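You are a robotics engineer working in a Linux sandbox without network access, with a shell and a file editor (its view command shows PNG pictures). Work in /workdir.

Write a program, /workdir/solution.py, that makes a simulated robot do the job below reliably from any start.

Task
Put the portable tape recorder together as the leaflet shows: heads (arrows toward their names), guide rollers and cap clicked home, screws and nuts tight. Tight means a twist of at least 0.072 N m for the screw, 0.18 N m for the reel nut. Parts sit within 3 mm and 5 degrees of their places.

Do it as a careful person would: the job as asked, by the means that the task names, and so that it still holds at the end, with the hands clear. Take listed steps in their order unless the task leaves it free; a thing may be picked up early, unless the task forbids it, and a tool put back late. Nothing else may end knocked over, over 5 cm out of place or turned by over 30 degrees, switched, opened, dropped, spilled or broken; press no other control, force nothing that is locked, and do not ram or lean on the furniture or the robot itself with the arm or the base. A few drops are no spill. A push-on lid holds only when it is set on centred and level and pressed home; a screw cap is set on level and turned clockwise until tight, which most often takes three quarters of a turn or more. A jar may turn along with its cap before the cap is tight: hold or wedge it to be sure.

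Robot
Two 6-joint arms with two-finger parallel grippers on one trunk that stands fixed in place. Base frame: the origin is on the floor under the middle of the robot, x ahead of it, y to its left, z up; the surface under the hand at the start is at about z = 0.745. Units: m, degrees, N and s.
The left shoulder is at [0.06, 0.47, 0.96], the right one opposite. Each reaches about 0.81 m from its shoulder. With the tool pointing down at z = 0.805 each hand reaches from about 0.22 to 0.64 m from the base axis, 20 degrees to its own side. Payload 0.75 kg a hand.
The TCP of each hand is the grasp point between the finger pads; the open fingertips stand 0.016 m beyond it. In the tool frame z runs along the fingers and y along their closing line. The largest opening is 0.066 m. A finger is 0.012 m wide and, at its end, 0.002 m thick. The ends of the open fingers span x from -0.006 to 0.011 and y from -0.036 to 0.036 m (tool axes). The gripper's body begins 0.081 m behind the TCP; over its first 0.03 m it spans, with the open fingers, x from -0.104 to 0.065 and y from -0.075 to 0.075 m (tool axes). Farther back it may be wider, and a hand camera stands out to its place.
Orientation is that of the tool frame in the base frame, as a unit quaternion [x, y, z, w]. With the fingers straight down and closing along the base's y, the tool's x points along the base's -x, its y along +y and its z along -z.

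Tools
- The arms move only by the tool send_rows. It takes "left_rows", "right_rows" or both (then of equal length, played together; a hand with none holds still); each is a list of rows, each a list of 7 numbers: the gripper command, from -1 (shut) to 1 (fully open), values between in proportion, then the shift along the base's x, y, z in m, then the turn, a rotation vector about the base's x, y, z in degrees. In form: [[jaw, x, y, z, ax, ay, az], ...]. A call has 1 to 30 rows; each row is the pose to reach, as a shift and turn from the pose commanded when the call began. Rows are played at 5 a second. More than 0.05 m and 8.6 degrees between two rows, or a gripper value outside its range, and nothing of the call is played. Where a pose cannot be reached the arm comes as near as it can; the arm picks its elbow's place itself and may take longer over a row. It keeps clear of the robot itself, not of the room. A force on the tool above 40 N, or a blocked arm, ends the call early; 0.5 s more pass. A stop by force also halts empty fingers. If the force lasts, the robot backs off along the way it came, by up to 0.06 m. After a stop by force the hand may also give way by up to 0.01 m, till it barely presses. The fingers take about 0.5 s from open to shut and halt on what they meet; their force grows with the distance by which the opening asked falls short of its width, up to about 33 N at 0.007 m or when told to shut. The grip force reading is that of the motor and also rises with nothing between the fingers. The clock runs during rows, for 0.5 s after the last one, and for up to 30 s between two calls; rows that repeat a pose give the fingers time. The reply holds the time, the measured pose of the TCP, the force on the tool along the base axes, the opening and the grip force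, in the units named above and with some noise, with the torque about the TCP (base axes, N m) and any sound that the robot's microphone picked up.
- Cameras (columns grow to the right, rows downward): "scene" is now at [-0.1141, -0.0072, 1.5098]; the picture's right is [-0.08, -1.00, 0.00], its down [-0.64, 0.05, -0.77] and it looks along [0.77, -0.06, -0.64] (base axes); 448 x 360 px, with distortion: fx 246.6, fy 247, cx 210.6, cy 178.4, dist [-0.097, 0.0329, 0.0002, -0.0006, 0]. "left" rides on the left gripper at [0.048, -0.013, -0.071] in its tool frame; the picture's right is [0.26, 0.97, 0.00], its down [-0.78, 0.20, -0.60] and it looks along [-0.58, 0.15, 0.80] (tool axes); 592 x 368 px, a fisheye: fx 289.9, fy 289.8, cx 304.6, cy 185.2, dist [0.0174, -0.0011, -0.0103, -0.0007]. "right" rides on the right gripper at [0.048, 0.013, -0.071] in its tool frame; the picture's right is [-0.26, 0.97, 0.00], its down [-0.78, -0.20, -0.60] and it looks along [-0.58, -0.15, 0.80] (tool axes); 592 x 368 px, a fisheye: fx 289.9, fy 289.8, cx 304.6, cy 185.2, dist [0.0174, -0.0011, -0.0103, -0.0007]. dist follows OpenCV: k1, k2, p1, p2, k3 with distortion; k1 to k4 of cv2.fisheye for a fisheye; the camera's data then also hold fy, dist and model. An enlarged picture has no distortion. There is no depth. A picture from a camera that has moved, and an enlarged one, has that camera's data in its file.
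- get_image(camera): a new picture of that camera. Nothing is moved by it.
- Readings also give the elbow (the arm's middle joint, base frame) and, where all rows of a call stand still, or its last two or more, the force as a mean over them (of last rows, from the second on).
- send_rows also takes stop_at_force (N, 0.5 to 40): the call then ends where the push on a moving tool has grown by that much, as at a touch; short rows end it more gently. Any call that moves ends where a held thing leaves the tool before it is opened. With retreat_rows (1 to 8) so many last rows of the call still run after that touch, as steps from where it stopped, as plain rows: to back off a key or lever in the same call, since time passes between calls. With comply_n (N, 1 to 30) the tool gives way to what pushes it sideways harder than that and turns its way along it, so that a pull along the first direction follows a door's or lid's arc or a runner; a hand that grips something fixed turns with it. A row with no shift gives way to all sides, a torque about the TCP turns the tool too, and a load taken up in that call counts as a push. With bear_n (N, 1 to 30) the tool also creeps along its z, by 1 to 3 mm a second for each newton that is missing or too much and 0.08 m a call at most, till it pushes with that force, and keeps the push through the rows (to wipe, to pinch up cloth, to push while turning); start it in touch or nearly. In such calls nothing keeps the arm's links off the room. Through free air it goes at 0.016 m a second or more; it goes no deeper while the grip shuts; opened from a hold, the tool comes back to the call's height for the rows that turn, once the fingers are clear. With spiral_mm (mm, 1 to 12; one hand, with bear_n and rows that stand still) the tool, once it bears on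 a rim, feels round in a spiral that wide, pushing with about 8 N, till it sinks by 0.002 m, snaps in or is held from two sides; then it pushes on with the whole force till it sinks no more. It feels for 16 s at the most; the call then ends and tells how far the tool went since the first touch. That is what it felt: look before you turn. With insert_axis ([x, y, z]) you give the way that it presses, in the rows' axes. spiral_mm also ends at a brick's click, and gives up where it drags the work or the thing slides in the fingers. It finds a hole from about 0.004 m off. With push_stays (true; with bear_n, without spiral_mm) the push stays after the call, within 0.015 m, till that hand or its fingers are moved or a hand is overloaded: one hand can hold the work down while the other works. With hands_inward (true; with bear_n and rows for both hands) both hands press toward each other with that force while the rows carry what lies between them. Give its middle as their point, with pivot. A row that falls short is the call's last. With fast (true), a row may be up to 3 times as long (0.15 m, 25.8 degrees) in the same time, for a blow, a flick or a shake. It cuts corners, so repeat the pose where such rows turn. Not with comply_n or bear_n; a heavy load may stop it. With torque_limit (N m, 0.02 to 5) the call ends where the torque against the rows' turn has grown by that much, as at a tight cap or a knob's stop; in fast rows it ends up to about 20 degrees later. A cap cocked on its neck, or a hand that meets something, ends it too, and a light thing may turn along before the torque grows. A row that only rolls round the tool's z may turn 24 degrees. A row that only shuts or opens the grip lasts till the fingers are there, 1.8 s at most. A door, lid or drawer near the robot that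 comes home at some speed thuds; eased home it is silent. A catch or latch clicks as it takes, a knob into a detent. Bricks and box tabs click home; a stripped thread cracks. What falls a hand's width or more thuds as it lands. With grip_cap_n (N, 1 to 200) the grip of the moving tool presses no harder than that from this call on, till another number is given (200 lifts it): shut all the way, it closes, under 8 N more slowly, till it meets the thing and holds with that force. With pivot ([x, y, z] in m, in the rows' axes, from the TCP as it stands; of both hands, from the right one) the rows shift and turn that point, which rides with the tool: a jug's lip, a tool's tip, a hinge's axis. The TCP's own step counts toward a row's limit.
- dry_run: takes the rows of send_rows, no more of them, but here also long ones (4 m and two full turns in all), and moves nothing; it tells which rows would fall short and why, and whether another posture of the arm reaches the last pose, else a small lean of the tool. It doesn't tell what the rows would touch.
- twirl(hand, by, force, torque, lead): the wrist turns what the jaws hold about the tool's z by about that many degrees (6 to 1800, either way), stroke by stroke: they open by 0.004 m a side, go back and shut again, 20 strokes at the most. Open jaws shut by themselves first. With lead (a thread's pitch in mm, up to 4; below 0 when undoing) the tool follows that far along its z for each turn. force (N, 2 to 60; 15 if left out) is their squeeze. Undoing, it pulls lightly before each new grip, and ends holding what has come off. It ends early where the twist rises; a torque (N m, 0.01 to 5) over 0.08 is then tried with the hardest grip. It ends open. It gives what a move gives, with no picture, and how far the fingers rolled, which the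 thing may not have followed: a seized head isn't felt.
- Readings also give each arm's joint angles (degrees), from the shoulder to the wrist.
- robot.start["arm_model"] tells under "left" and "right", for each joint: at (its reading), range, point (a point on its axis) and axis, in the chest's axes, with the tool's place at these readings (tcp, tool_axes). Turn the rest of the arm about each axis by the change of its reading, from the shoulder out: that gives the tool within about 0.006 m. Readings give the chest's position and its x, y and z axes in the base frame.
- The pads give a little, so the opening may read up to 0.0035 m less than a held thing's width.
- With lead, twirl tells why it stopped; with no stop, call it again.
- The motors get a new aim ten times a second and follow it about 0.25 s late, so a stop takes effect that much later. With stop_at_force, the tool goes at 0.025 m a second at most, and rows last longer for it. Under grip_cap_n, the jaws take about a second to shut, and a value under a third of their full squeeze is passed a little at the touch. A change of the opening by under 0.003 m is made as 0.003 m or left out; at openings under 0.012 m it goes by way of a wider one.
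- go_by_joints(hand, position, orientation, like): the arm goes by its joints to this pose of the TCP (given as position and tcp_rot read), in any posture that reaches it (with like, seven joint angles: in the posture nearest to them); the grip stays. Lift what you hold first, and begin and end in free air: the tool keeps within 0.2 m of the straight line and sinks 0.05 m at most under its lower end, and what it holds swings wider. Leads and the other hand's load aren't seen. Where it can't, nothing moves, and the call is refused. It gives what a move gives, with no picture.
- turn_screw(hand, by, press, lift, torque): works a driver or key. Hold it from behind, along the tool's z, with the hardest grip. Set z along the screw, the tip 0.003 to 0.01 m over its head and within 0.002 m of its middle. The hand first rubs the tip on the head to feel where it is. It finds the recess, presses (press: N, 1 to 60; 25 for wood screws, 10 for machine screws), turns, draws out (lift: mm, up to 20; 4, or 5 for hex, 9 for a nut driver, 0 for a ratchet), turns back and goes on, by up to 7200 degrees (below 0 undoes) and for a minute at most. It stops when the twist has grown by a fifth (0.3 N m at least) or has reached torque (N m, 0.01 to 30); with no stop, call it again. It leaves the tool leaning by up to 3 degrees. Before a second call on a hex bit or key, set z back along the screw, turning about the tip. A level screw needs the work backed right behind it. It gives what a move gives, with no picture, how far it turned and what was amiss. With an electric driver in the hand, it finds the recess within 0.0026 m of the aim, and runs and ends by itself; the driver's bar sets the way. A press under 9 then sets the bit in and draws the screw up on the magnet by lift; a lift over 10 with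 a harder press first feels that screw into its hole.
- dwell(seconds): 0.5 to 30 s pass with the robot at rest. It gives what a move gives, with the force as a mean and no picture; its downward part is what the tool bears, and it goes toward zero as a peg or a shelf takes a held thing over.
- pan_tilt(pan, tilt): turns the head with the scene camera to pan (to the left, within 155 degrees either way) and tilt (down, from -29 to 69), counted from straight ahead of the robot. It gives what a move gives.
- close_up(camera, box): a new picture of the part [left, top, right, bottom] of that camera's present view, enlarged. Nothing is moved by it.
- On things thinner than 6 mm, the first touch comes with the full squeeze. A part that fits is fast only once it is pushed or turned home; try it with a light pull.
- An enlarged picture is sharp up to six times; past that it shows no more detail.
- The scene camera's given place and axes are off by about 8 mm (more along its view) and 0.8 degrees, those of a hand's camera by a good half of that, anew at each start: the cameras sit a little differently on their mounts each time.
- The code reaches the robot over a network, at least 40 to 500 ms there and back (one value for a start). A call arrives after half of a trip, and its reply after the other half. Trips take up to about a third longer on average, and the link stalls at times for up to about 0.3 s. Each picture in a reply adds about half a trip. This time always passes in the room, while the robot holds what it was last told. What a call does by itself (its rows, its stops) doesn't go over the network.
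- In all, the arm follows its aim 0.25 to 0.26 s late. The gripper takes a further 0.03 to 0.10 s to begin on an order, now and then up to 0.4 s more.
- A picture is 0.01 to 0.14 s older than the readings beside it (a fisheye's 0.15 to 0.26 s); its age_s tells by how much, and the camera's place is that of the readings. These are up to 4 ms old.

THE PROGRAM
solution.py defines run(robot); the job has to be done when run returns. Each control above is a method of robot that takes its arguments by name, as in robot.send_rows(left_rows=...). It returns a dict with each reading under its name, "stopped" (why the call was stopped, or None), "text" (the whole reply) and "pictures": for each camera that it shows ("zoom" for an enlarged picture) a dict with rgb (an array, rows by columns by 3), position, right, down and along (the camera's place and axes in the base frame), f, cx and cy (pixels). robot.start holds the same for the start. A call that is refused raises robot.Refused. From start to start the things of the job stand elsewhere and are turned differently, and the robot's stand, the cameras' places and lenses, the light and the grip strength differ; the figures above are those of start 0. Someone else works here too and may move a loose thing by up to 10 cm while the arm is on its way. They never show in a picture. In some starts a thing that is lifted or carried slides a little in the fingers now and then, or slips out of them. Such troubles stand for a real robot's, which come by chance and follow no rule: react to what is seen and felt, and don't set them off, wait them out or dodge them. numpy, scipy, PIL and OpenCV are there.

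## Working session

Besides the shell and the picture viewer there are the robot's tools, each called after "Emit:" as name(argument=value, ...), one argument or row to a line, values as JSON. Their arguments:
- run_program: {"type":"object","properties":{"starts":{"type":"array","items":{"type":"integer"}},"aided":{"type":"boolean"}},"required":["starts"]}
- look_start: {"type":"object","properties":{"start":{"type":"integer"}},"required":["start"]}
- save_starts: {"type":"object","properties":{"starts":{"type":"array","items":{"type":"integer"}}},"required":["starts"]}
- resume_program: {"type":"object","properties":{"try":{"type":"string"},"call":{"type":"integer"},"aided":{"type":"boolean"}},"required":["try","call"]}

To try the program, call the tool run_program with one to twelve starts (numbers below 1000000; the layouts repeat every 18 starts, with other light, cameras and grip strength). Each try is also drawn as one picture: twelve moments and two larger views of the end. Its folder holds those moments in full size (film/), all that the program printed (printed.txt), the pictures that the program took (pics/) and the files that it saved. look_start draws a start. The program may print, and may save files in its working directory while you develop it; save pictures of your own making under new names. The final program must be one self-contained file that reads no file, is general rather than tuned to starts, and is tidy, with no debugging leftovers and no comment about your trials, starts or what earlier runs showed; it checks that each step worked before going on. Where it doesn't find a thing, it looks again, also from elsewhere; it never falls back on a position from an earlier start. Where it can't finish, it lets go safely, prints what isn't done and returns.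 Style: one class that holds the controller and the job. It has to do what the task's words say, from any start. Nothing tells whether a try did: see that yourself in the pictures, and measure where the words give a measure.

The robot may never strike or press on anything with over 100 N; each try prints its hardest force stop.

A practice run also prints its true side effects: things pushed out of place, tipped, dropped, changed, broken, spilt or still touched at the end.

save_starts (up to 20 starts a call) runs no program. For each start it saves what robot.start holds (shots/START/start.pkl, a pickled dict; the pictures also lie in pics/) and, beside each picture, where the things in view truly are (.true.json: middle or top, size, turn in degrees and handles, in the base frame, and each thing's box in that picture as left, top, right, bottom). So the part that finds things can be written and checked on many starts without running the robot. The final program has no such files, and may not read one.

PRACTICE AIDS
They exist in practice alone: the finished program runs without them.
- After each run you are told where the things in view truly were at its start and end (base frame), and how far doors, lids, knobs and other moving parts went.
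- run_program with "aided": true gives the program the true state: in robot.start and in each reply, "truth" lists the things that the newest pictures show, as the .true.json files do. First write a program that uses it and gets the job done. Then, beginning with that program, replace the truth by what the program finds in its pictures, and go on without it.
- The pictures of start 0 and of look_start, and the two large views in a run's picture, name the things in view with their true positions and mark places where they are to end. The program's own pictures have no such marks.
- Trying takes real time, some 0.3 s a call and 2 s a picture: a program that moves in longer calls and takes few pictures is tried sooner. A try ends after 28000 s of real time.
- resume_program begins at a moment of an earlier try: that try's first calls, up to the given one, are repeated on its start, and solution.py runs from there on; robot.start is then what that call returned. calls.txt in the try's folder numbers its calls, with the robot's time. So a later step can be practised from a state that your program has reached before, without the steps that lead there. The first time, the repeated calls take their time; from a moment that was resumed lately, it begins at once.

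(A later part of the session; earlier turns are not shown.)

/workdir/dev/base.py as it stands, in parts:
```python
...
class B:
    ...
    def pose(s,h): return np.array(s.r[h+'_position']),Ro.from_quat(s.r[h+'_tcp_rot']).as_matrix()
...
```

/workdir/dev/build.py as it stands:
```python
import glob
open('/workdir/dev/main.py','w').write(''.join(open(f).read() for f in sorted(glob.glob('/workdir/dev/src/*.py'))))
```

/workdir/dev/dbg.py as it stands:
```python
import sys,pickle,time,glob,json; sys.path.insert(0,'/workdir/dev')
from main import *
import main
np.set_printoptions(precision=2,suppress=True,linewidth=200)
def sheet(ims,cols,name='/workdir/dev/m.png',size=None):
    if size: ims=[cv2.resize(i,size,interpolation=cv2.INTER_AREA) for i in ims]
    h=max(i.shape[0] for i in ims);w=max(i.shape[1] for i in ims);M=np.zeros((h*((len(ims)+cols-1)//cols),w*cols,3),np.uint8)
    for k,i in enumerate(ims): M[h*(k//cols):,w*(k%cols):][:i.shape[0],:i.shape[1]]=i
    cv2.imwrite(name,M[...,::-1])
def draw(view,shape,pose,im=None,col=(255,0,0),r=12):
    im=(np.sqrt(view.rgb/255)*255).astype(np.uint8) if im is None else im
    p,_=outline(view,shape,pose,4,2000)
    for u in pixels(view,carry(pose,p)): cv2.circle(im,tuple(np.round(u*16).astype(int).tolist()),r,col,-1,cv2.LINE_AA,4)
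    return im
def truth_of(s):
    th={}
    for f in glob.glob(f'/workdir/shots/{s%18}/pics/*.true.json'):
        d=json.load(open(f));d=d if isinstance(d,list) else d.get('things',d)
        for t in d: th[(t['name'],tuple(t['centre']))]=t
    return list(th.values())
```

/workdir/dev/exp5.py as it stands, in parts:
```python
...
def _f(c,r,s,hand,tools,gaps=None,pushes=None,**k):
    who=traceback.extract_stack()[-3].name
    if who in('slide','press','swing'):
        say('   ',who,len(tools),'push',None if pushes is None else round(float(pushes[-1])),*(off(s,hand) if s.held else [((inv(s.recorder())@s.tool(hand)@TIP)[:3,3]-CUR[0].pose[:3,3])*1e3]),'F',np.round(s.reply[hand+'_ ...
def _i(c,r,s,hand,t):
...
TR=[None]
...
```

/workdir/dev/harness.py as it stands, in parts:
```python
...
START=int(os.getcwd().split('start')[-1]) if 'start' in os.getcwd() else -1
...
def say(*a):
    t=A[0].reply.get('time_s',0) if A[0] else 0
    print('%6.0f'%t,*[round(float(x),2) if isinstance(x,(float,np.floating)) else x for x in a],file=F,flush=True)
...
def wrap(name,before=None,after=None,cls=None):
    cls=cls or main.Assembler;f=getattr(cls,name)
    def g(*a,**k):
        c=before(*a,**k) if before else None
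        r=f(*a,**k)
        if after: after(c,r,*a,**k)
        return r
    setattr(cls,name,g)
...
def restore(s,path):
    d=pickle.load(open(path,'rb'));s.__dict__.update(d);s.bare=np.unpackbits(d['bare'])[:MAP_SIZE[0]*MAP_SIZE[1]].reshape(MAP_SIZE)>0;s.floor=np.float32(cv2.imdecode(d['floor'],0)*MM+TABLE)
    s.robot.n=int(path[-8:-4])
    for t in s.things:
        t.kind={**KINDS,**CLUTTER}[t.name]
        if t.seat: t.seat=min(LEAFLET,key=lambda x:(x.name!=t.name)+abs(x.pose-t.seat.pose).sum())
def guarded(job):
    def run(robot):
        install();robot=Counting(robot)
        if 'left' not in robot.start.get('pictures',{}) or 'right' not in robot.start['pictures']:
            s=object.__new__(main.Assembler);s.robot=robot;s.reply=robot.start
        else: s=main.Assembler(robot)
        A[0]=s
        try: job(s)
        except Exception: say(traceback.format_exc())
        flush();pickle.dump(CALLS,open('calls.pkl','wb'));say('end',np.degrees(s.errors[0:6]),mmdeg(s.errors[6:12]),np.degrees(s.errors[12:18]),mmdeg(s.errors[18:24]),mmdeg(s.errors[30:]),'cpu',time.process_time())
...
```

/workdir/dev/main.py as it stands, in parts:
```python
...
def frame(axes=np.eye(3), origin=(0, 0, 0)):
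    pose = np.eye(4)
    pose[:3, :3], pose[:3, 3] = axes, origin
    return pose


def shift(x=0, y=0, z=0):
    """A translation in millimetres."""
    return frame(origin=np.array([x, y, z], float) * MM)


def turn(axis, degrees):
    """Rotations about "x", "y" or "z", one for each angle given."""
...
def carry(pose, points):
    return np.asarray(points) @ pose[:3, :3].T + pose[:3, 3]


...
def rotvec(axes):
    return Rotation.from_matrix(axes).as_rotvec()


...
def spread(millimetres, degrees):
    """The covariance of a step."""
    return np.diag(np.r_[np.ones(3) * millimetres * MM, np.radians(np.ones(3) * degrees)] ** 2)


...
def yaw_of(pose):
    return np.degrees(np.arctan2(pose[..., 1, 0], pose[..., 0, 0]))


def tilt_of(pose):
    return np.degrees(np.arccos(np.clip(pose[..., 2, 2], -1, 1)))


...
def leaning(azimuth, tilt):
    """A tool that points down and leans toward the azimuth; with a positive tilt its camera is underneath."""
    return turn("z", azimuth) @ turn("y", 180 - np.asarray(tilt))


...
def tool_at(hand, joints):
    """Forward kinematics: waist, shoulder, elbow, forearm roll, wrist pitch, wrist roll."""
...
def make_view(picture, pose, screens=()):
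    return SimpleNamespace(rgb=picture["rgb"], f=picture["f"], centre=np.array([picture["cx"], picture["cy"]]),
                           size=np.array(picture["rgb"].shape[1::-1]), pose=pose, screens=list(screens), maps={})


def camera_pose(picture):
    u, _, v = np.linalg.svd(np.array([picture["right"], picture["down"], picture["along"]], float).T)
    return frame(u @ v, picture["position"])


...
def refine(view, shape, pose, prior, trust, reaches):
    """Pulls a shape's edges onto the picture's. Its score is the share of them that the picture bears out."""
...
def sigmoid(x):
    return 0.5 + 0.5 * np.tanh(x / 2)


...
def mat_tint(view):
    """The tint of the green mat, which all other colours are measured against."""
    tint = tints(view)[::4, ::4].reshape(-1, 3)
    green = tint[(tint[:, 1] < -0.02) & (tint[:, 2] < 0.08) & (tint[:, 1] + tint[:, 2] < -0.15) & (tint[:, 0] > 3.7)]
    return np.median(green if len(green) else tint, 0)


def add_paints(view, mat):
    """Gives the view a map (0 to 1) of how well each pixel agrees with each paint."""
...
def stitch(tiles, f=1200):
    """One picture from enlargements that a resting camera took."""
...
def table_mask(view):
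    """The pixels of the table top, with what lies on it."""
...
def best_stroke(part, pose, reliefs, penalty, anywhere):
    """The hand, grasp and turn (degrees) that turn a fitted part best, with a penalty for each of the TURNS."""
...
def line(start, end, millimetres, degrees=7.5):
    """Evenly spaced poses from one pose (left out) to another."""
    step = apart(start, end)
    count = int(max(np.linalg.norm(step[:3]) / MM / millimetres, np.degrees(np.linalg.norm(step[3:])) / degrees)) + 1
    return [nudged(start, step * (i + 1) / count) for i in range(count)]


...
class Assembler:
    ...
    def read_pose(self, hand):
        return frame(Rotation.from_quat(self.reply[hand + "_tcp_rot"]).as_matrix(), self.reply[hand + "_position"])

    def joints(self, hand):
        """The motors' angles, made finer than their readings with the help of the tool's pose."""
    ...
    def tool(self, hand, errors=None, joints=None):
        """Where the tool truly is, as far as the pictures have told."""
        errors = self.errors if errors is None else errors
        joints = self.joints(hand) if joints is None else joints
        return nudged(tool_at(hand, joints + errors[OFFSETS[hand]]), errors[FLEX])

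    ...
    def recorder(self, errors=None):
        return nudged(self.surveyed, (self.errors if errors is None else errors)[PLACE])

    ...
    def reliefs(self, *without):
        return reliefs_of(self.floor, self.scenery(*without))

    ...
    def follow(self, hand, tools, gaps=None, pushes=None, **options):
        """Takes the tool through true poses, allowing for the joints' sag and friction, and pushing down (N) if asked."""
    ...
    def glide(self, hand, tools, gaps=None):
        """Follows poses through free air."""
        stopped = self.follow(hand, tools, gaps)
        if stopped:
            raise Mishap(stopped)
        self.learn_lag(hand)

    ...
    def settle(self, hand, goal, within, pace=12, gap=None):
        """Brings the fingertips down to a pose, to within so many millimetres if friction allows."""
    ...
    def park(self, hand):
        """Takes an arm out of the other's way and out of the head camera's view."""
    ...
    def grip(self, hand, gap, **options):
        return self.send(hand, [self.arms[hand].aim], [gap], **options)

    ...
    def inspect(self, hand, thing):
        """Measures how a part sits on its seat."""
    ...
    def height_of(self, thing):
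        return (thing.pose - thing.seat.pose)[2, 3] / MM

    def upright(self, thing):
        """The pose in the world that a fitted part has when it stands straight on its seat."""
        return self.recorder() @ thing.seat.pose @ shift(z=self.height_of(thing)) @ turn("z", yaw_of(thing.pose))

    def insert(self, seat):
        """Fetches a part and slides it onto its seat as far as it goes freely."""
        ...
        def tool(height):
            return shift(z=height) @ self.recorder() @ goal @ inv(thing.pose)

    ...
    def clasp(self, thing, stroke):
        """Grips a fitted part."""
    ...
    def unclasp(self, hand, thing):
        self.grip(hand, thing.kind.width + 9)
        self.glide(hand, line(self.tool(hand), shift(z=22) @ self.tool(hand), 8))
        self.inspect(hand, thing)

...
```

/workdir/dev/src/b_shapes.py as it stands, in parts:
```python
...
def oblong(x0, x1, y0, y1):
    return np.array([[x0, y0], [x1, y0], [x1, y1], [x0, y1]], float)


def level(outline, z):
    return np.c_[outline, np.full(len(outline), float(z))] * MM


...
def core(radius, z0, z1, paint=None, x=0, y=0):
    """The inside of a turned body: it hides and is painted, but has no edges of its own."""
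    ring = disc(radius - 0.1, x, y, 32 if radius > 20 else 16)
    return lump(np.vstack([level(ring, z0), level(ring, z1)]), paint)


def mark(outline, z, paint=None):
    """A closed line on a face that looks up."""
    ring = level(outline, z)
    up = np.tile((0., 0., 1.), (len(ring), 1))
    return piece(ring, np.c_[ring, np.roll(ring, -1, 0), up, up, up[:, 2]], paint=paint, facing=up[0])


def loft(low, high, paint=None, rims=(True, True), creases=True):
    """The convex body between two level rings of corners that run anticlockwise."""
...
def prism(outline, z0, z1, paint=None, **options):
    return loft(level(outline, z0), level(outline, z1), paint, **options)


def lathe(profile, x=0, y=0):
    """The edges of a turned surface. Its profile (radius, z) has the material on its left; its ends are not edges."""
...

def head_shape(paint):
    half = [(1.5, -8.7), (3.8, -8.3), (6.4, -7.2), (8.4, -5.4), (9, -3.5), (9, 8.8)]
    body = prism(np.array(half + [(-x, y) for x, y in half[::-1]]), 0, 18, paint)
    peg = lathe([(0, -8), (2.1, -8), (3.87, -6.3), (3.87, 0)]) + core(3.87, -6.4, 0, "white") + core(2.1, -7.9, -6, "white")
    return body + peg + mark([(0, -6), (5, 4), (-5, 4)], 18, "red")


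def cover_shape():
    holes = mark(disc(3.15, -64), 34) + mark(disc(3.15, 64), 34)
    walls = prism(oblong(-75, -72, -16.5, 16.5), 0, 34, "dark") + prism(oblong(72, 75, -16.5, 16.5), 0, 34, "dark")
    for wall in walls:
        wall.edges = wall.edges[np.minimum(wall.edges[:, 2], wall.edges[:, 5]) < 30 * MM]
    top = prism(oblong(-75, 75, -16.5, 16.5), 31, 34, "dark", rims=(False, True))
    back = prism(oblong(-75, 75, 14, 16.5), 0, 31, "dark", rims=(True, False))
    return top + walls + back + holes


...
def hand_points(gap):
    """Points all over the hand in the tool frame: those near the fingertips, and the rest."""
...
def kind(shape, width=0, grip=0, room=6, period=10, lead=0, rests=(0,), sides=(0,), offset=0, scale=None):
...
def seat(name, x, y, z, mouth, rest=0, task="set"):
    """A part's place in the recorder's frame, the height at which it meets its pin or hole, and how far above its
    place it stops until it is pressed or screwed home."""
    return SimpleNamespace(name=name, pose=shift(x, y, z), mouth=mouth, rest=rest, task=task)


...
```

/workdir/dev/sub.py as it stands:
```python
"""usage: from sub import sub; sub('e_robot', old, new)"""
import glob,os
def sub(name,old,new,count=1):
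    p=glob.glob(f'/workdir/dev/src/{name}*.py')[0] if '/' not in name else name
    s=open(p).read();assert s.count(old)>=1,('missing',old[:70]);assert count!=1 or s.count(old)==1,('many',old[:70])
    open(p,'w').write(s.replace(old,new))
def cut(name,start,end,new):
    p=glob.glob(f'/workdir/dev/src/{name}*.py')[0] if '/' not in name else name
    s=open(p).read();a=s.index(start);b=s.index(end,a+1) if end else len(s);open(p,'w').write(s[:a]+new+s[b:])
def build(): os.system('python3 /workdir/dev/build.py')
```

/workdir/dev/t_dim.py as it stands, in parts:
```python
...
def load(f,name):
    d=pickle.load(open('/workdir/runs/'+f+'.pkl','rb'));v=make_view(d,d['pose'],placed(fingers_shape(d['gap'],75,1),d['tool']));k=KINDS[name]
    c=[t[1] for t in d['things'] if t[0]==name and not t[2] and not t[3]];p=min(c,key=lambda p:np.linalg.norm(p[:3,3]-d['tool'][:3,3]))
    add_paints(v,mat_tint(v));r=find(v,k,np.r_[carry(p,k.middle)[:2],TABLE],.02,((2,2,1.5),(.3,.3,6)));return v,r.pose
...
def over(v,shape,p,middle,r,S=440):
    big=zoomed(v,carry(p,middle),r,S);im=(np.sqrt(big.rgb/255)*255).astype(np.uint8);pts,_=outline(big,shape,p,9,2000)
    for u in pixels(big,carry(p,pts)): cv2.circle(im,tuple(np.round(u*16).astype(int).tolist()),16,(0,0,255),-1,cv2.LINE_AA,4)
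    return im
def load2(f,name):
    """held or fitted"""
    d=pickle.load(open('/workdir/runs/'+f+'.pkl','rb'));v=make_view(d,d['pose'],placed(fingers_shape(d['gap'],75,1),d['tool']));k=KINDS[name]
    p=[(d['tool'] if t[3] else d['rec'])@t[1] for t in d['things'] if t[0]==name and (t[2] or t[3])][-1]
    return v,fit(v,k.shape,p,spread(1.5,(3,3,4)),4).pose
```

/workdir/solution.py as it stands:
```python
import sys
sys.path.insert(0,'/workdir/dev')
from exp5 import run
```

View /tmp/m.png

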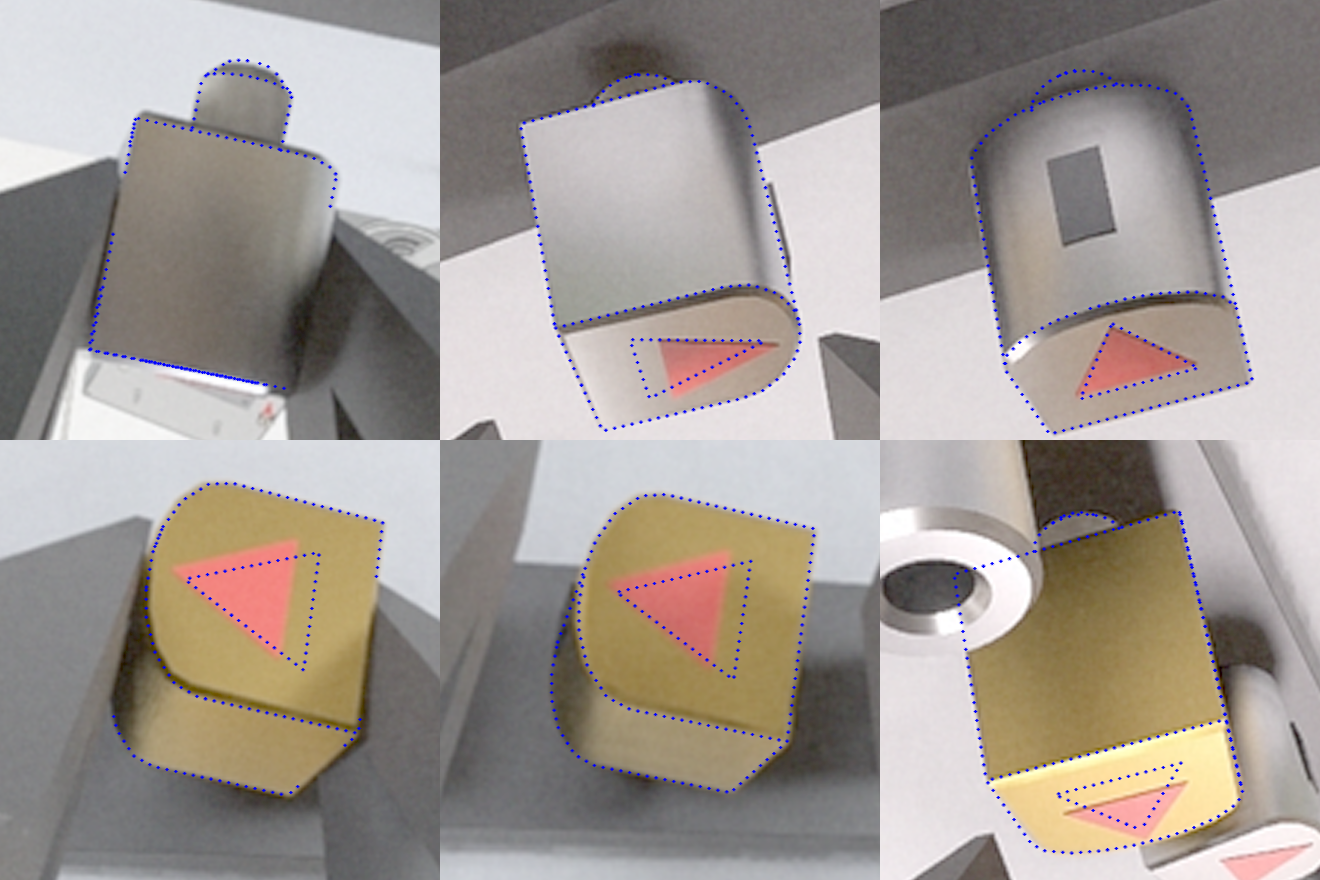

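```bash
cd /workdir/dev; cat > /tmp/z.py <<'EOF'
import sys;sys.path.insert(0,"/workdir/dev")
from t_dim import *
R=pickle.load(open('/tmp/rests.pkl','rb'))
V=[load2('021_start60/'+f,n+' head') for f,n in (('v011','record'),('v014','record'),('v015','record'),('v020','record'),('v025','playback'),('v026','playback'),('v027','playback'))]
V+=[load(f,'playback head') for f,_ in R['playback head'][-4::2]+R['playback head'][-1:]]+[load(R['record head'][3][0],'record head')]
def build(D):
    half=np.array([(1.5,D['y0']),(4,D['y1']),(6.4,D['y2']),(8.3,D['y3']),(D['W'],D['y4']),(D['W'],D['back'])]);o=np.r_[half,half[::-1]*(-1,1)];b=D['b'];H=D['H']
    ins=o*(1-b/9);ins[5:7,1]=D['back']-D['bb']
    return (prism(o,b,H-b)+loft(level(o,H-b),level(ins,H),rims=(False,True))+loft(level(ins,0),level(o,b),rims=(True,False))
      +lathe([(0,-D['L']),(D['rt'],-D['L']),(D['r'],-D['L']+D['c']),(D['r'],0)])+core(D['r'],-6,0)+mark([(0,D['tip']),(D['aw'],D['base']),(-D['aw'],D['base'])],H+D['ah'])+prism(oblong(-D['ww'],D['ww'],D['wy'],-8),D['w0'],D['w1']))
import t_dim
D=dict(y0=-8.8,y1=-8.3,y2=-7.2,y3=-5.4,y4=-3.5,W=9,back=8.8,b=.6,bb=.3,H=18,L=8,rt=2.1,r=3.87,c=1.7,tip=-7.2,aw=5,base=2.2,ah=.3,ww=2,wy=-9.1,w0=5,w1=13)
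def sc(D): 
    sh=build(D);return np.mean([refine(v,sh,p,p,np.linalg.inv(spread(1,1.5)),(4,)).score for v,p in V])
for st in (.4,.2,.2,.1):
    V=[(v,fit(v,build(D),p,spread(1,2),0).pose) for v,p in V];best=sc(D);print(best)
    for k in D:
        if k in('H','W'): continue
        for s in (st,-st):
            while (x:=sc({**D,k:D[k]+s}))>best+7e-4: best=x;D[k]+=s
print(best,{k:round(x,2) for k,x in D.items()});ims=[]
for v,p in V:
    f=fit(v,build(D),p,spread(1.2,2),0);print(round(f.score,2),tilt_of(f.pose).round(1),(f.pose[2,3]*1e3).round(1),end=' | ');ims.append(over(v,build(D),f.pose,(0,0,.005),19,330))
sheet(ims,4,'/tmp/m.png')
EOF
time python3 /tmp/z.py
```

```text
0.7549989662698604
0.798014672828975Traceback (most recent call last):
  File "/tmp/z.py", line 20, in <module>
    while (x:=sc({**D,k:D[k]+s}))>best+7e-4: best=x;D[k]+=s
              ~~^^^^^^^^^^^^^^^^
  File "/tmp/z.py", line 14, in sc
    sh=build(D);return np.mean([refine(v,sh,p,p,np.linalg.inv(spread(1,1.5)),(4,)).score for v,p in V])
  File "/tmp/z.py", line 9, in build
    return (prism(o,b,H-b)+loft(level(o,H-b),level(ins,H),rims=(False,True))+loft(level(ins,0),level(o,b),rims=(True,False))
                           ~~~~^^^^^^^^^^^^^^^^^^^^^^^^^^^^^^^^^^^^^^^^^^^^^
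  File "/workdir/dev/main.py", line 210, in loft
    body = lump(np.vstack([low, high]), paint)
  File "/workdir/dev/main.py", line 184, in lump
    return piece(points, planes=np.unique(ConvexHull(points).equations.round(6), axis=0), paint=paint)
                                          ~~~~~~~~~~^^^^^^^^
  File "scipy/spatial/_qhull.pyx", line 2492, in scipy.spatial._qhull.ConvexHull.__init__
  File "scipy/spatial/_qhull.pyx", line 356, in scipy.spatial._qhull._Qhull.__init__
scipy.spatial._qhull.QhullError: QH6154 Qhull precision error: Initial simplex is flat (facet 1 is coplanar with the interior point)

While executing:  | qhull i Qt
Options selected for Qhull 2020.2.r 2020/08/31:
  run-id 752045947  incidence  Qtriangulate  _pre-merge  _zero-centrum
  _max-width 0.018  Error-roundoff 2.5e-17  _one-merge 1.7e-16
  _near-inside 8.7e-16  Visible-distance 5e-17  U-max-coplanar 5e-17
  Width-outside 1e-16  _wide-facet 3e-16  _maxoutside 2e-16

The input to qhull appears to be less than 3 dimensional, or a
computation has overflowed.

Qhull could not construct a clearly convex simplex from points:
- p0(v4): 0.0015 -0.0088 0.018
- p17(v3): 0.009 0.0089 0.018
- p4(v2): 0.009 -0.0037 0.018
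- p6(v1): -0.009 0.0088 0.018

The center point is coplanar with a facet, or a vertex is coplanar
with a neighboring facet.  The maximum round off error for
computing distances is 2.5e-17.  The center point, facets and distances
to the center point are as follows:

center point 0.002625   0.0013    0.018

facet p17 p4 p6 distance=    0
facet p0 p4 p6 distance=    0
facet p0 p17 p6 distance=    0
facet p0 p17 p4 distance=    0

These points either have a maximum or minimum x-coordinate, or
they maximize the determinant for k coordinates.  Trial points
are first selected from points that maximize a coordinate.

The min and max coordinates for each dimension are:
  0:    -0.009     0.009  difference= 0.018
  1:   -0.0088    0.0089  difference= 0.0177
  2:     0.018     0.018  difference=    0

If the input should be full dimensional, you have several options that
may determine an initial simplex:
  - use 'QJ'  to joggle the input and make it full dimensional
  - use 'QbB' to scale the points to the unit cube
  - use 'QR0' to randomly rotate the input for different maximum points
  - use 'Qs'  to search all points for the initial simplex
  - use 'En'  to specify a maximum roundoff error less than 2.5e-17.
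  - trace execution with 'T3' to see the determinant for each point.

If the input is lower dimensional:
  - use 'QJ' to joggle the input and make it full dimensional
  - use 'Qbk:0Bk:0' to delete coordinate k from the input.  You should
    pick the coordinate with the least range.  The hull will have the
    correct topology.
  - determine the flat containing the points, rotate the points
    into a coordinate plane, and delete the other coordinates.
  - add one or more points to make the input full dimensional.


real	0m11.681s
user	0m11.342s
sys	0m0.540s
```

View /tmp/m.png

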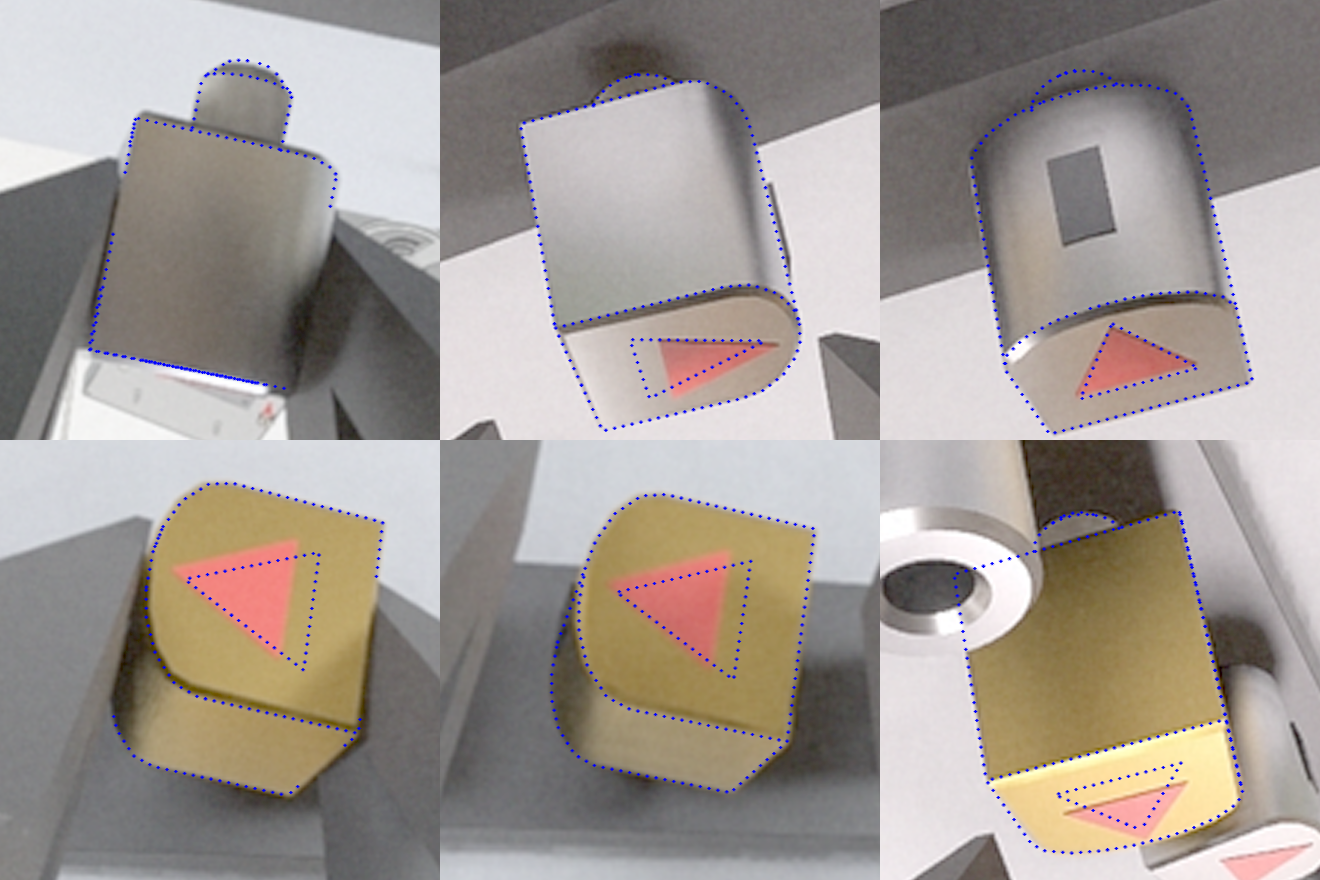

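```bash
cd /workdir/dev; python3 - <<'EOF'
s=open('/tmp/z.py').read()
s=s.replace(";b=D['b'];H=D['H']",";H=D['H']").replace("    ins=o*(1-b/9);ins[5:7,1]=D['back']-D['bb']\n","").replace("prism(o,b,H-b)+loft(level(o,H-b),level(ins,H),rims=(False,True))+loft(level(ins,0),level(o,b),rims=(True,False))","prism(o,D['z0'],H)").replace("b=.6,bb=.3,H=18","z0=.2,H=17.8").replace("if k in('H','W'): continue","if k in('W',): continue")
open('/tmp/z.py','w').write(s)
EOF
time python3 /tmp/z.py 2>&1 | tail -8
```

```text
0.790926127556062
0.8309403100710984
0.8414173700427967
0.8432737795546462
0.844482855140922 {'y0': -8.8, 'y1': -8.5, 'y2': -7.6, 'y3': -6.0, 'y4': -3.3, 'W': 9, 'back': 8.8, 'z0': -0.2, 'H': 17.8, 'L': 8, 'rt': 1.9, 'r': 3.87, 'c': 1.7, 'tip': -7.3, 'aw': 5, 'base': 1.8, 'ah': 0.7, 'ww': 2, 'wy': -8.3, 'w0': 5, 'w1': 13}
0.87 1.1 839.0 | 0.8 7.3 829.1 | 0.9 7.4 830.8 | 0.84 6.9 823.6 | 0.88 0.7 837.2 | 0.88 0.4 828.9 | 0.81 0.6 829.7 | 0.77 92.1 754.0 | 0.87 88.5 754.8 | 0.86 88.9 754.9 | 0.76 92.0 754.7 | 
real	0m17.090s
user	0m16.639s
sys	0m0.685s
```

```bash
cd /workdir/dev; python3 - <<'EOF'
from sub import *
cut('b_shapes','def head_shape','def cover_shape','''def head_shape(paint):
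    half = np.array([(1.5, -8.8), (4, -8.5), (6.4, -7.6), (8.3, -6), (9, -3.3), (9, 8.8)])
    body = prism(np.r_[half, half[::-1] * (-1, 1)], 0, 18, paint) + prism(oblong(-2, 2, -9, -8), 5.2, 13.2)
    peg = lathe([(0, -7.8), (2, -7.8), (3.87, -6.1), (3.87, 0)]) + core(3.87, -6.2, 0, "white") + core(2, -7.7, -6, "white")
    return body + peg + mark([(0, -7.3), (5, 1.8), (-5, 1.8)], 18.6, "red")


''')
build()
EOF
grep -E "held|INSPECT screw|-> v" ../runs/021_start6/log.txt | awk '/look/{v=$NF;next} {print v,$2,$3,$4}' | tr '\n' ';' | cut -c1-400
cat > /tmp/z.py <<'EOF'
import sys;sys.path.insert(0,"/workdir/dev")
from t_dim import *
R=pickle.load(open('/tmp/rests.pkl','rb'));k=KINDS['screw']
V=[load(f,'screw') for f,_ in R['screw'][1:]]+[load2('021_start6/v0%d'%i,'screw') for i in (15,16,18,25)]
sheet([over(v,k.shape,p,k.middle,14,330) for v,p in V],4,'/tmp/m.png')
EOF
python3 /tmp/z.py 2>&1 | tail -3
```

```text
v009 held 0.94 grip;v010 held 0.93 grip;v015 held 0.58 grip;v016 held 0.61 grip;v017 INSPECT screw 0.42;v018 INSPECT screw 0.52;v019 INSPECT screw 0.49;v020 INSPECT screw 0.49;v021 INSPECT screw 0.49;v022 INSPECT screw 0.48;v023 INSPECT screw 0.47;v024 INSPECT screw 0.48;v025 INSPECT screw 0.45;v026 INSPECT screw 0.43;v027 INSPECT screw 0.46;v028 INSPECT screw 0.42;v029 INSPECT screw 0.53;v030 INS
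```

View /tmp/m.png

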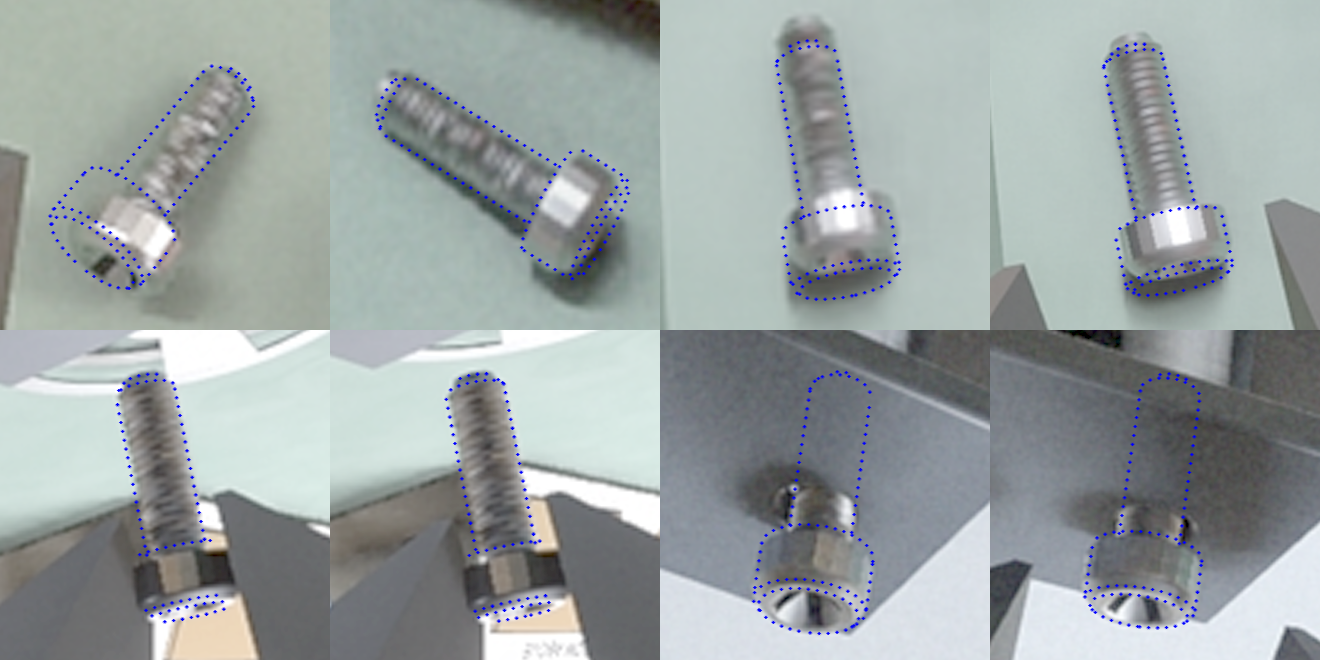

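```bash
cd /workdir/dev; grep "state at" ../runs/021_start23/log.txt | tail -1; grep "state at" ../runs/021_start6/log.txt | tail -1; cat > exp6.py <<'EOF'
from harness import *
import exp5
def body(s):
    hand='left';base=s.read_pose(hand)
    def test(tag,poses):
        for p in poses:
            row=[1,*(p[:3,3]-base[:3,3]),*np.degrees(rotvec(p[:3,:3]@base[:3,:3].T))]
            t=s.robot.r.dry_run(left_rows=[[float(x) for x in row]])['text'];pts=carry(p,np.vstack(hand_points(66)))
            say(tag,p[:3,3],'low',[round((pts[pts[:,0]<x,2].min(initial=9)-TABLE)*1e3) for x in(.16,.19,.22,.25,.28)],'body' in t,t[:0] if 'body' not in t else t[t.index('body'):][:40])
    base=tool_at(hand,s.arms[hand].aim)
    test('vert',[frame(origin=(x,.1,z))@leaning(-60,0) for x in(.15,.18,.21,.24) for z in (.765,.79,.82)])
    for tag,az,tl in(('under',0,45),('above',180,-45),('u60',0,60),('a60',180,-60),('side',-50,45),('sidea',130,-45)):
        test(tag,[frame(origin=(x,.1,.76))@leaning(az,tl) for x in(.27,.3,.33,.36,.39)])
    say(s.robot.r.dry_run(left_rows=[[1,0,0,0,0,0,0]])['text'][:300])
def job(s):
    restore(s,{23:'/workdir/runs/021_start23/stateAAAA.pkl',6:'/workdir/runs/021_start6/stateBBBB.pkl'}[START])
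    exp5.TR[0]=s.surveyed.copy();wrap('inspect',None,exp5._i)
    thing=[t for t in s.things if t.seat and t.seat.task=='screw'][0];seat=thing.seat
    st=best_stroke(thing.kind,s.upright(thing),s.reliefs(thing),np.where(TURNS<0,200/abs(TURNS+.01),np.inf),True);hand=st.hand
    s.clasp(thing,st);y0=yaw_of(thing.pose);wide=thing.kind.width+12;h=s.height_of(thing);c=(s.recorder()@seat.pose)[:3,3]
    def T(a,h): return s.recorder()@seat.pose@shift(z=h)@turn('z',y0+a)@st.grasp
    A=np.linspace(0,st.by,int(-st.by/8)+2);n=len(A)
    for i in range(15):
        h=max(h-.25,0);ms=[]
        for part in np.array_split(A,2):
            s.follow(hand,[T(a,h) for a in part],pushes=[2]*len(part));t=s.tool(hand);M=np.array(s.reply[hand+'_moment']);F=np.array(s.reply[hand+'_ft_force']);ms+=[M@t[:3,2],(M+np.cross(t[:3,3]-c,F))[2],np.degrees(s.arms[hand].aim-s.joints(hand))[5]]
        z=(inv(T(st.by,0))@s.tool(hand));say('stroke',i,'Mtool,Mz,lag6',np.array(ms),'dz',(s.tool(hand)-T(st.by,0))[2,3]*1e3,'gap',s.gap(hand))
        s.glide(hand,[T(st.by,h)]*2+[T(a,h+3) for a in A[::-1]],wide)
        if i%2: s.inspect(hand,thing)
        s.settle(hand,T(0,h),1.2,4);s.grip(hand,0)
    s.unclasp(hand,thing)
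    if START==6: s.park('left');s.follow('left',line(s.tool('left'),frame(origin=(.35,.2,.95))@leaning(-30,0),40));body(s)
run=guarded(job)
EOF
a=$(grep "state at" ../runs/021_start23/log.txt | tail -1 | awk '{printf "%04d",$NF}'); b=$(grep "state at" ../runs/021_start6/log.txt | tail -1 | awk '{printf "%04d",$NF}'); sed -i "s/AAAA/$a/; s/BBBB/$b/" exp6.py; sed -i 's/exp5/exp6/' ../solution.py; python3 - <<'EOF'
s=open('/workdir/dev/harness.py').read()
s=s.replace("""        if 'left' not in robot.start.get('pictures',{}) or 'right' not in robot.start['pictures']:""","""        if robot.start['time_s']>0:""")
open('/workdir/dev/harness.py','w').write(s)
EOF
python3 -c "import exp6"
```

```text
   474 state at call 338
   451 state at call 267
```

Emit:
resume_program(
  try="021_start23",
  call=338,
  aided=true,
)

```text
start 23: the program ran to its end; ended at 668 s after 120 calls; force stops 0; side effects: none; picture: runs/022_start23/film.png
truly, at the start (base frame, m): portable tape recorder middle [0.515, 0.05, 0.798], turned -90.0 degrees; head cover middle [0.36, -0.007, 0.762], turned -89.0 degrees; reel table middle [0.393, 0.313, 0.752], turned 175.0 degrees; empty reel middle [0.682, 0.363, 0.75], turned -66.0 degrees; reel table middle [0.356, -0.251, 0.752], turned 171.0 degrees; empty reel middle [0.549, -0.207, 0.75], turned 145.0 degrees; capstan sleeve middle [0.342, -0.138, 0.755], turned 36.0 degrees; pinch roller middle [0.43, -0.186, 0.753], turned 171.0 degrees; erase head middle [0.328, 0.106, 0.754], turned -154.0 degrees; record head middle [0.515, 0.281, 0.754], turned 165.0 degrees; playback head middle [0.427, 0.46, 0.754], turned -93.0 degrees; screw middle [0.351, -0.105, 0.748], turned -116.0 degrees; screw middle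 [0.298, 0.059, 0.748], turned -85.0 degrees; guide roller middle [0.493, 0.45, 0.754], turned 150.0 degrees; guide roller middle [0.263, -0.291, 0.754], turned -76.0 degrees; roller cap middle [0.245, -0.04, 0.751], turned 43.0 degrees
truly, at the end (base frame, m): portable tape recorder middle [0.515, 0.05, 0.798], turned -90.0 degrees; head cover middle [0.36, -0.007, 0.762], turned -89.0 degrees; reel table middle [0.562, 0.122, 0.822], turned -103.0 degrees; empty reel middle [0.562, 0.122, 0.834], turned -72.0 degrees; reel table middle [0.356, -0.251, 0.752], turned 171.0 degrees; empty reel middle [0.549, -0.207, 0.75], turned 145.0 degrees; capstan sleeve middle [0.342, -0.138, 0.755], turned 36.0 degrees; pinch roller middle [0.43, -0.186, 0.753], turned 171.0 degrees; erase head middle [0.328, 0.106, 0.754], turned -154.0 degrees; record head middle [0.515, 0.281, 0.754], turned 165.0 degrees; playback head middle [0.427, 0.46, 0.754], turned -93.0 degrees; screw middle [0.351, -0.105, 0.748], turned -116.0 degrees; screw middle [0.298, 0.059, 0.748], turned -85.0 degrees; guide roller middle [0.493, 0.45, 0.754], turned 150.0 degrees; guide roller middle [0.263, -0.291, 0.754], turned -76.0 degrees; roller cap middle [0.245, -0.04, 0.751], turned 43.0 degrees
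```

Emit:
resume_program(
  try="021_start6",
  call=267,
  aided=true,
)

```text
start 6: the program ran to its end; ended at 547 s after 71 calls; force stops 1, the hardest at 41 N; side effects: rec cover is still touched; picture: runs/023_start6/film.png
truly, at the start (base frame, m): portable tape recorder middle [0.59, -0.037, 0.798], turned -92.0 degrees; head cover middle [0.394, -0.112, 0.762], turned -94.0 degrees; reel table middle [0.476, 0.232, 0.752], turned 15.0 degrees; empty reel middle [0.639, 0.263, 0.75], turned -51.0 degrees; reel table middle [0.408, -0.303, 0.752], turned -143.0 degrees; empty reel middle [0.6, -0.301, 0.75], turned 16.0 degrees; capstan sleeve middle [0.298, 0.041, 0.755], turned -81.0 degrees; pinch roller middle [0.433, 0.066, 0.753], turned 6.0 degrees; erase head middle [0.449, 0.012, 0.754], turned 16.0 degrees; record head middle [0.407, 0.255, 0.754], turned -123.0 degrees; playback head middle [0.396, 0.201, 0.754], turned 162.0 degrees; screw middle [0.298, -0.003, 0.748], turned 159.0 degrees; screw middle [0.305, 0.08, 0.748], turned 131.0 degrees; guide roller middle [0.438, 0.115, 0.754], turned -75.0 degrees; guide roller middle [0.455, -0.381, 0.754], turned -174.0 degrees; roller cap middle [0.347, 0.374, 0.751], turned -36.0 degrees
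truly, at the end (base frame, m): portable tape recorder middle [0.595, -0.044, 0.798], turned -92.0 degrees; head cover middle [0.542, -0.024, 0.832], turned -92.0 degrees; reel table middle [0.476, 0.232, 0.752], turned 15.0 degrees; empty reel middle [0.639, 0.263, 0.75], turned -51.0 degrees; reel table middle [0.408, -0.303, 0.752], turned -143.0 degrees; empty reel middle [0.6, -0.301, 0.75], turned 16.0 degrees; capstan sleeve middle [0.298, 0.041, 0.755], turned -81.0 degrees; pinch roller middle [0.433, 0.066, 0.753], turned 6.0 degrees; erase head middle [0.449, 0.012, 0.754], turned 16.0 degrees; record head middle [0.407, 0.255, 0.754], turned -123.0 degrees; playback head middle [0.396, 0.201, 0.754], turned 162.0 degrees; screw middle [0.544, 0.04, 0.844], turned 52.0 degrees; screw middle [0.305, 0.08, 0.748], turned 131.0 degrees; guide roller middle [0.438, 0.115, 0.754], turned -75.0 degrees; guide roller middle [0.455, -0.381, 0.754], turned -174.0 degrees; roller cap middle [0.347, 0.374, 0.751], turned -36.0 degrees
```

```bash
cd /workdir/runs; for r in 022_start23 023_start6; do echo $r; grep -E "stroke|INSPECT|##|!!|Mishap" $r/log.txt | sed 's/  */ /g; s/Mtool,Mz,lag6//' | cut -c1-170; done; tail -8 023_start6/log.txt | cut -c1-150
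```

```text
022_start23
 477 INSPECT reel nut 0.68 [-0.26 0.25 1.97] yaw -150.88 tilt 0.61 truth []
 500 stroke 0  [0.06 0.08 0.51 0.07 0.09 0.58] dz 2.52 gap 25.5
 510 stroke 1  [ 0.06 0.04 0.81 -0.03 0.14 0.28] dz 2.38 gap 25.8
 515 INSPECT reel nut 0.65 [ 0.13 -0.43 2.08] yaw -151.53 tilt 2.49 truth []
 522 stroke 2  [0.01 0.1 0.84 0.04 0.08 0.17] dz 1.71 gap 25.8
 532 stroke 3  [0.05 0.05 0.36 0.11 0.09 0.36] dz 1.5 gap 25.2
 537 INSPECT reel nut 0.66 [-0.01 -0.64 1.57] yaw -150.82 tilt 2.31 truth []
 544 stroke 4  [-0. 0.08 1.22 -0.08 0.12 0.35] dz 1.64 gap 25.8
 557 stroke 5  [ 0.08 0.03 0.29 -0.18 0.27 0.68] dz -0.86 gap 25.8
 562 INSPECT reel nut 0.64 [-0.05 0.14 0.85] yaw -150.56 tilt 2.03 truth []
 569 stroke 6  [-0.27 0.27 1.16 -0.25 0.33 1.22] dz -0.55 gap 25.5
 580 stroke 7  [-0.35 0.5 1.32 -0.24 0.38 0.52] dz -1.0 gap 25.5
 585 INSPECT reel nut 0.67 [-0.1 -0.26 1.04] yaw -150.43 tilt 2.36 truth []
 591 stroke 8  [-0.28 0.45 1.26 -0.22 0.34 1.06] dz 0.19 gap 25.5
 601 stroke 9  [-0.33 0.5 0.81 -0.21 0.33 1. ] dz -0.51 gap 25.5
 606 INSPECT reel nut 0.63 [ 0.07 -0.31 1.13] yaw -151.16 tilt 2.7 truth []
 614 stroke 10  [-0.3 0.45 1.19 -0.1 0.23 0.67] dz -1.77 gap 25.5
 624 stroke 11  [-0.24 0.42 0.96 -0.17 0.29 0.54] dz -1.04 gap 25.5
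 629 INSPECT reel nut 0.67 [-0.1 -0.51 0.97] yaw -150.55 tilt 2.64 truth []
 636 stroke 12  [-0.23 0.39 1.3 -0.17 0.25 0.4 ] dz -0.81 gap 25.5
 646 stroke 13  [-0.21 0.36 1.22 -0.19 0.25 0.78] dz -0.61 gap 25.5
 651 INSPECT reel nut 0.68 [ 0.02 -0.49 1.03] yaw -147.95 tilt 2.41 truth []
 658 stroke 14  [-0.26 0.37 1.45 -0.08 0.18 0.88] dz -0.5 gap 25.5
 667 INSPECT reel nut 0.66 [-0.02 -0.02 0.27] yaw -147.23 tilt 0.3 truth []
023_start6
 454 INSPECT screw 0.4 [0.17 0.06 1.48] yaw 110.71 tilt 1.6 truth [([-0.1, -0.4, 1.5], -6.0, 0)]
 486 stroke 0  [ 0.06 0.04 0.64 -0.1 0.1 0.52] dz 3.17 gap 8.0
 511 stroke 1  [-0.01 0.07 1.15 -0.07 0.09 0.72] dz 3.16 gap 7.6
 516 INSPECT screw 0.42 [0.13 0.07 1.78] yaw 110.52 tilt 0.79 truth [([-0.1, -0.4, 0.5], 153.0, 0)]
 537 stroke 2  [-0.03 0.12 0.75 0.02 0.17 0.2 ] dz 2.59 gap 8.0
 547 !! stopped in row 15 (left hand): the force on the tool passed its limit at 41 N (the readings are from after the stop); the commanded pose is now the me
 raise Mishap(stopped)
main.Mishap: stopped in row 15 (left hand): the force on the tool passed its limit at 41 N (the readings are from after the stop); the commanded pose is now the measured 
  File "/workdir/dev/main.py", line 1083, in settle
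    self.glide(hand, line(self.tool(hand), (detour + [above])[0], pace) + [above] * len(detour), gap)
    ~~~~~~~~~~^^^^^^^^^^^^^^^^^^^^^^^^^^^^^^^^^^^^^^^^^^^^^^^^^^^^^^^^^^^^^^^^^^^^^^^^^^^^^^^^^^^^^^^
  File "/workdir/dev/main.py", line 1046, in glide
    raise Mishap(stopped)
main.Mishap: stopped in row 15 (left hand): the force on the tool passed its limit at 41 N (the readings are from after the stop); the commanded pose 

   547 end [ 0.55 -0.24  0.12 -1.32 -0.43 -1.61] [-1.3 -2.   2.6  0.7  0.3  0.4] [-1.76 -0.1  -0.12  4.41  0.1   2.3 ] [ -0.3  -2.2 -12.7   0.1  -0.4 
```

```bash
cd /workdir/dev; cat > /tmp/z.py <<'EOF'
import sys;sys.path.insert(0,"/workdir/dev")
from dbg import *
ims=[]
for s in (2,8,4):
    L=pickle.load(open(f'/workdir/runs/009_start{s}/log.pkl','rb'));pic=stitch([l['pic'] for l in L if l['tag']=='tile'])
    v=make_view(pic,camera_pose(pic));add_paints(v,mat_tint(v));print(v.size,v.centre,v.pose[:3,3])
    st=np.maximum(1-v.paints['mat'],np.maximum(sigmoid((v.light-.35)/.08),sigmoid((-1.1-v.light)/.1)))
    m=table_mask(v);im=(np.sqrt(v.rgb/255)*255).astype(np.uint8);b=np.uint8(cv2.GaussianBlur(st,(0,0),1.2)>.6)
    cv2.drawContours(im,cv2.findContours(b*m,cv2.RETR_LIST,cv2.CHAIN_APPROX_NONE)[0],-1,(255,0,255),1);ims.append(im[:,200:1600])
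sheet(ims[:2],1,'/tmp/m.png')
EOF
python3 /tmp/z.py 2>&1 | tail -3
```

```text
[1821  640] [909.55 233.78] [-0.12  0.    1.5 ]
[1825  632] [916.86 229.09] [-0.12 -0.    1.5 ]
[1824  635] [911.47 229.21] [-0.12  0.    1.5 ]
```

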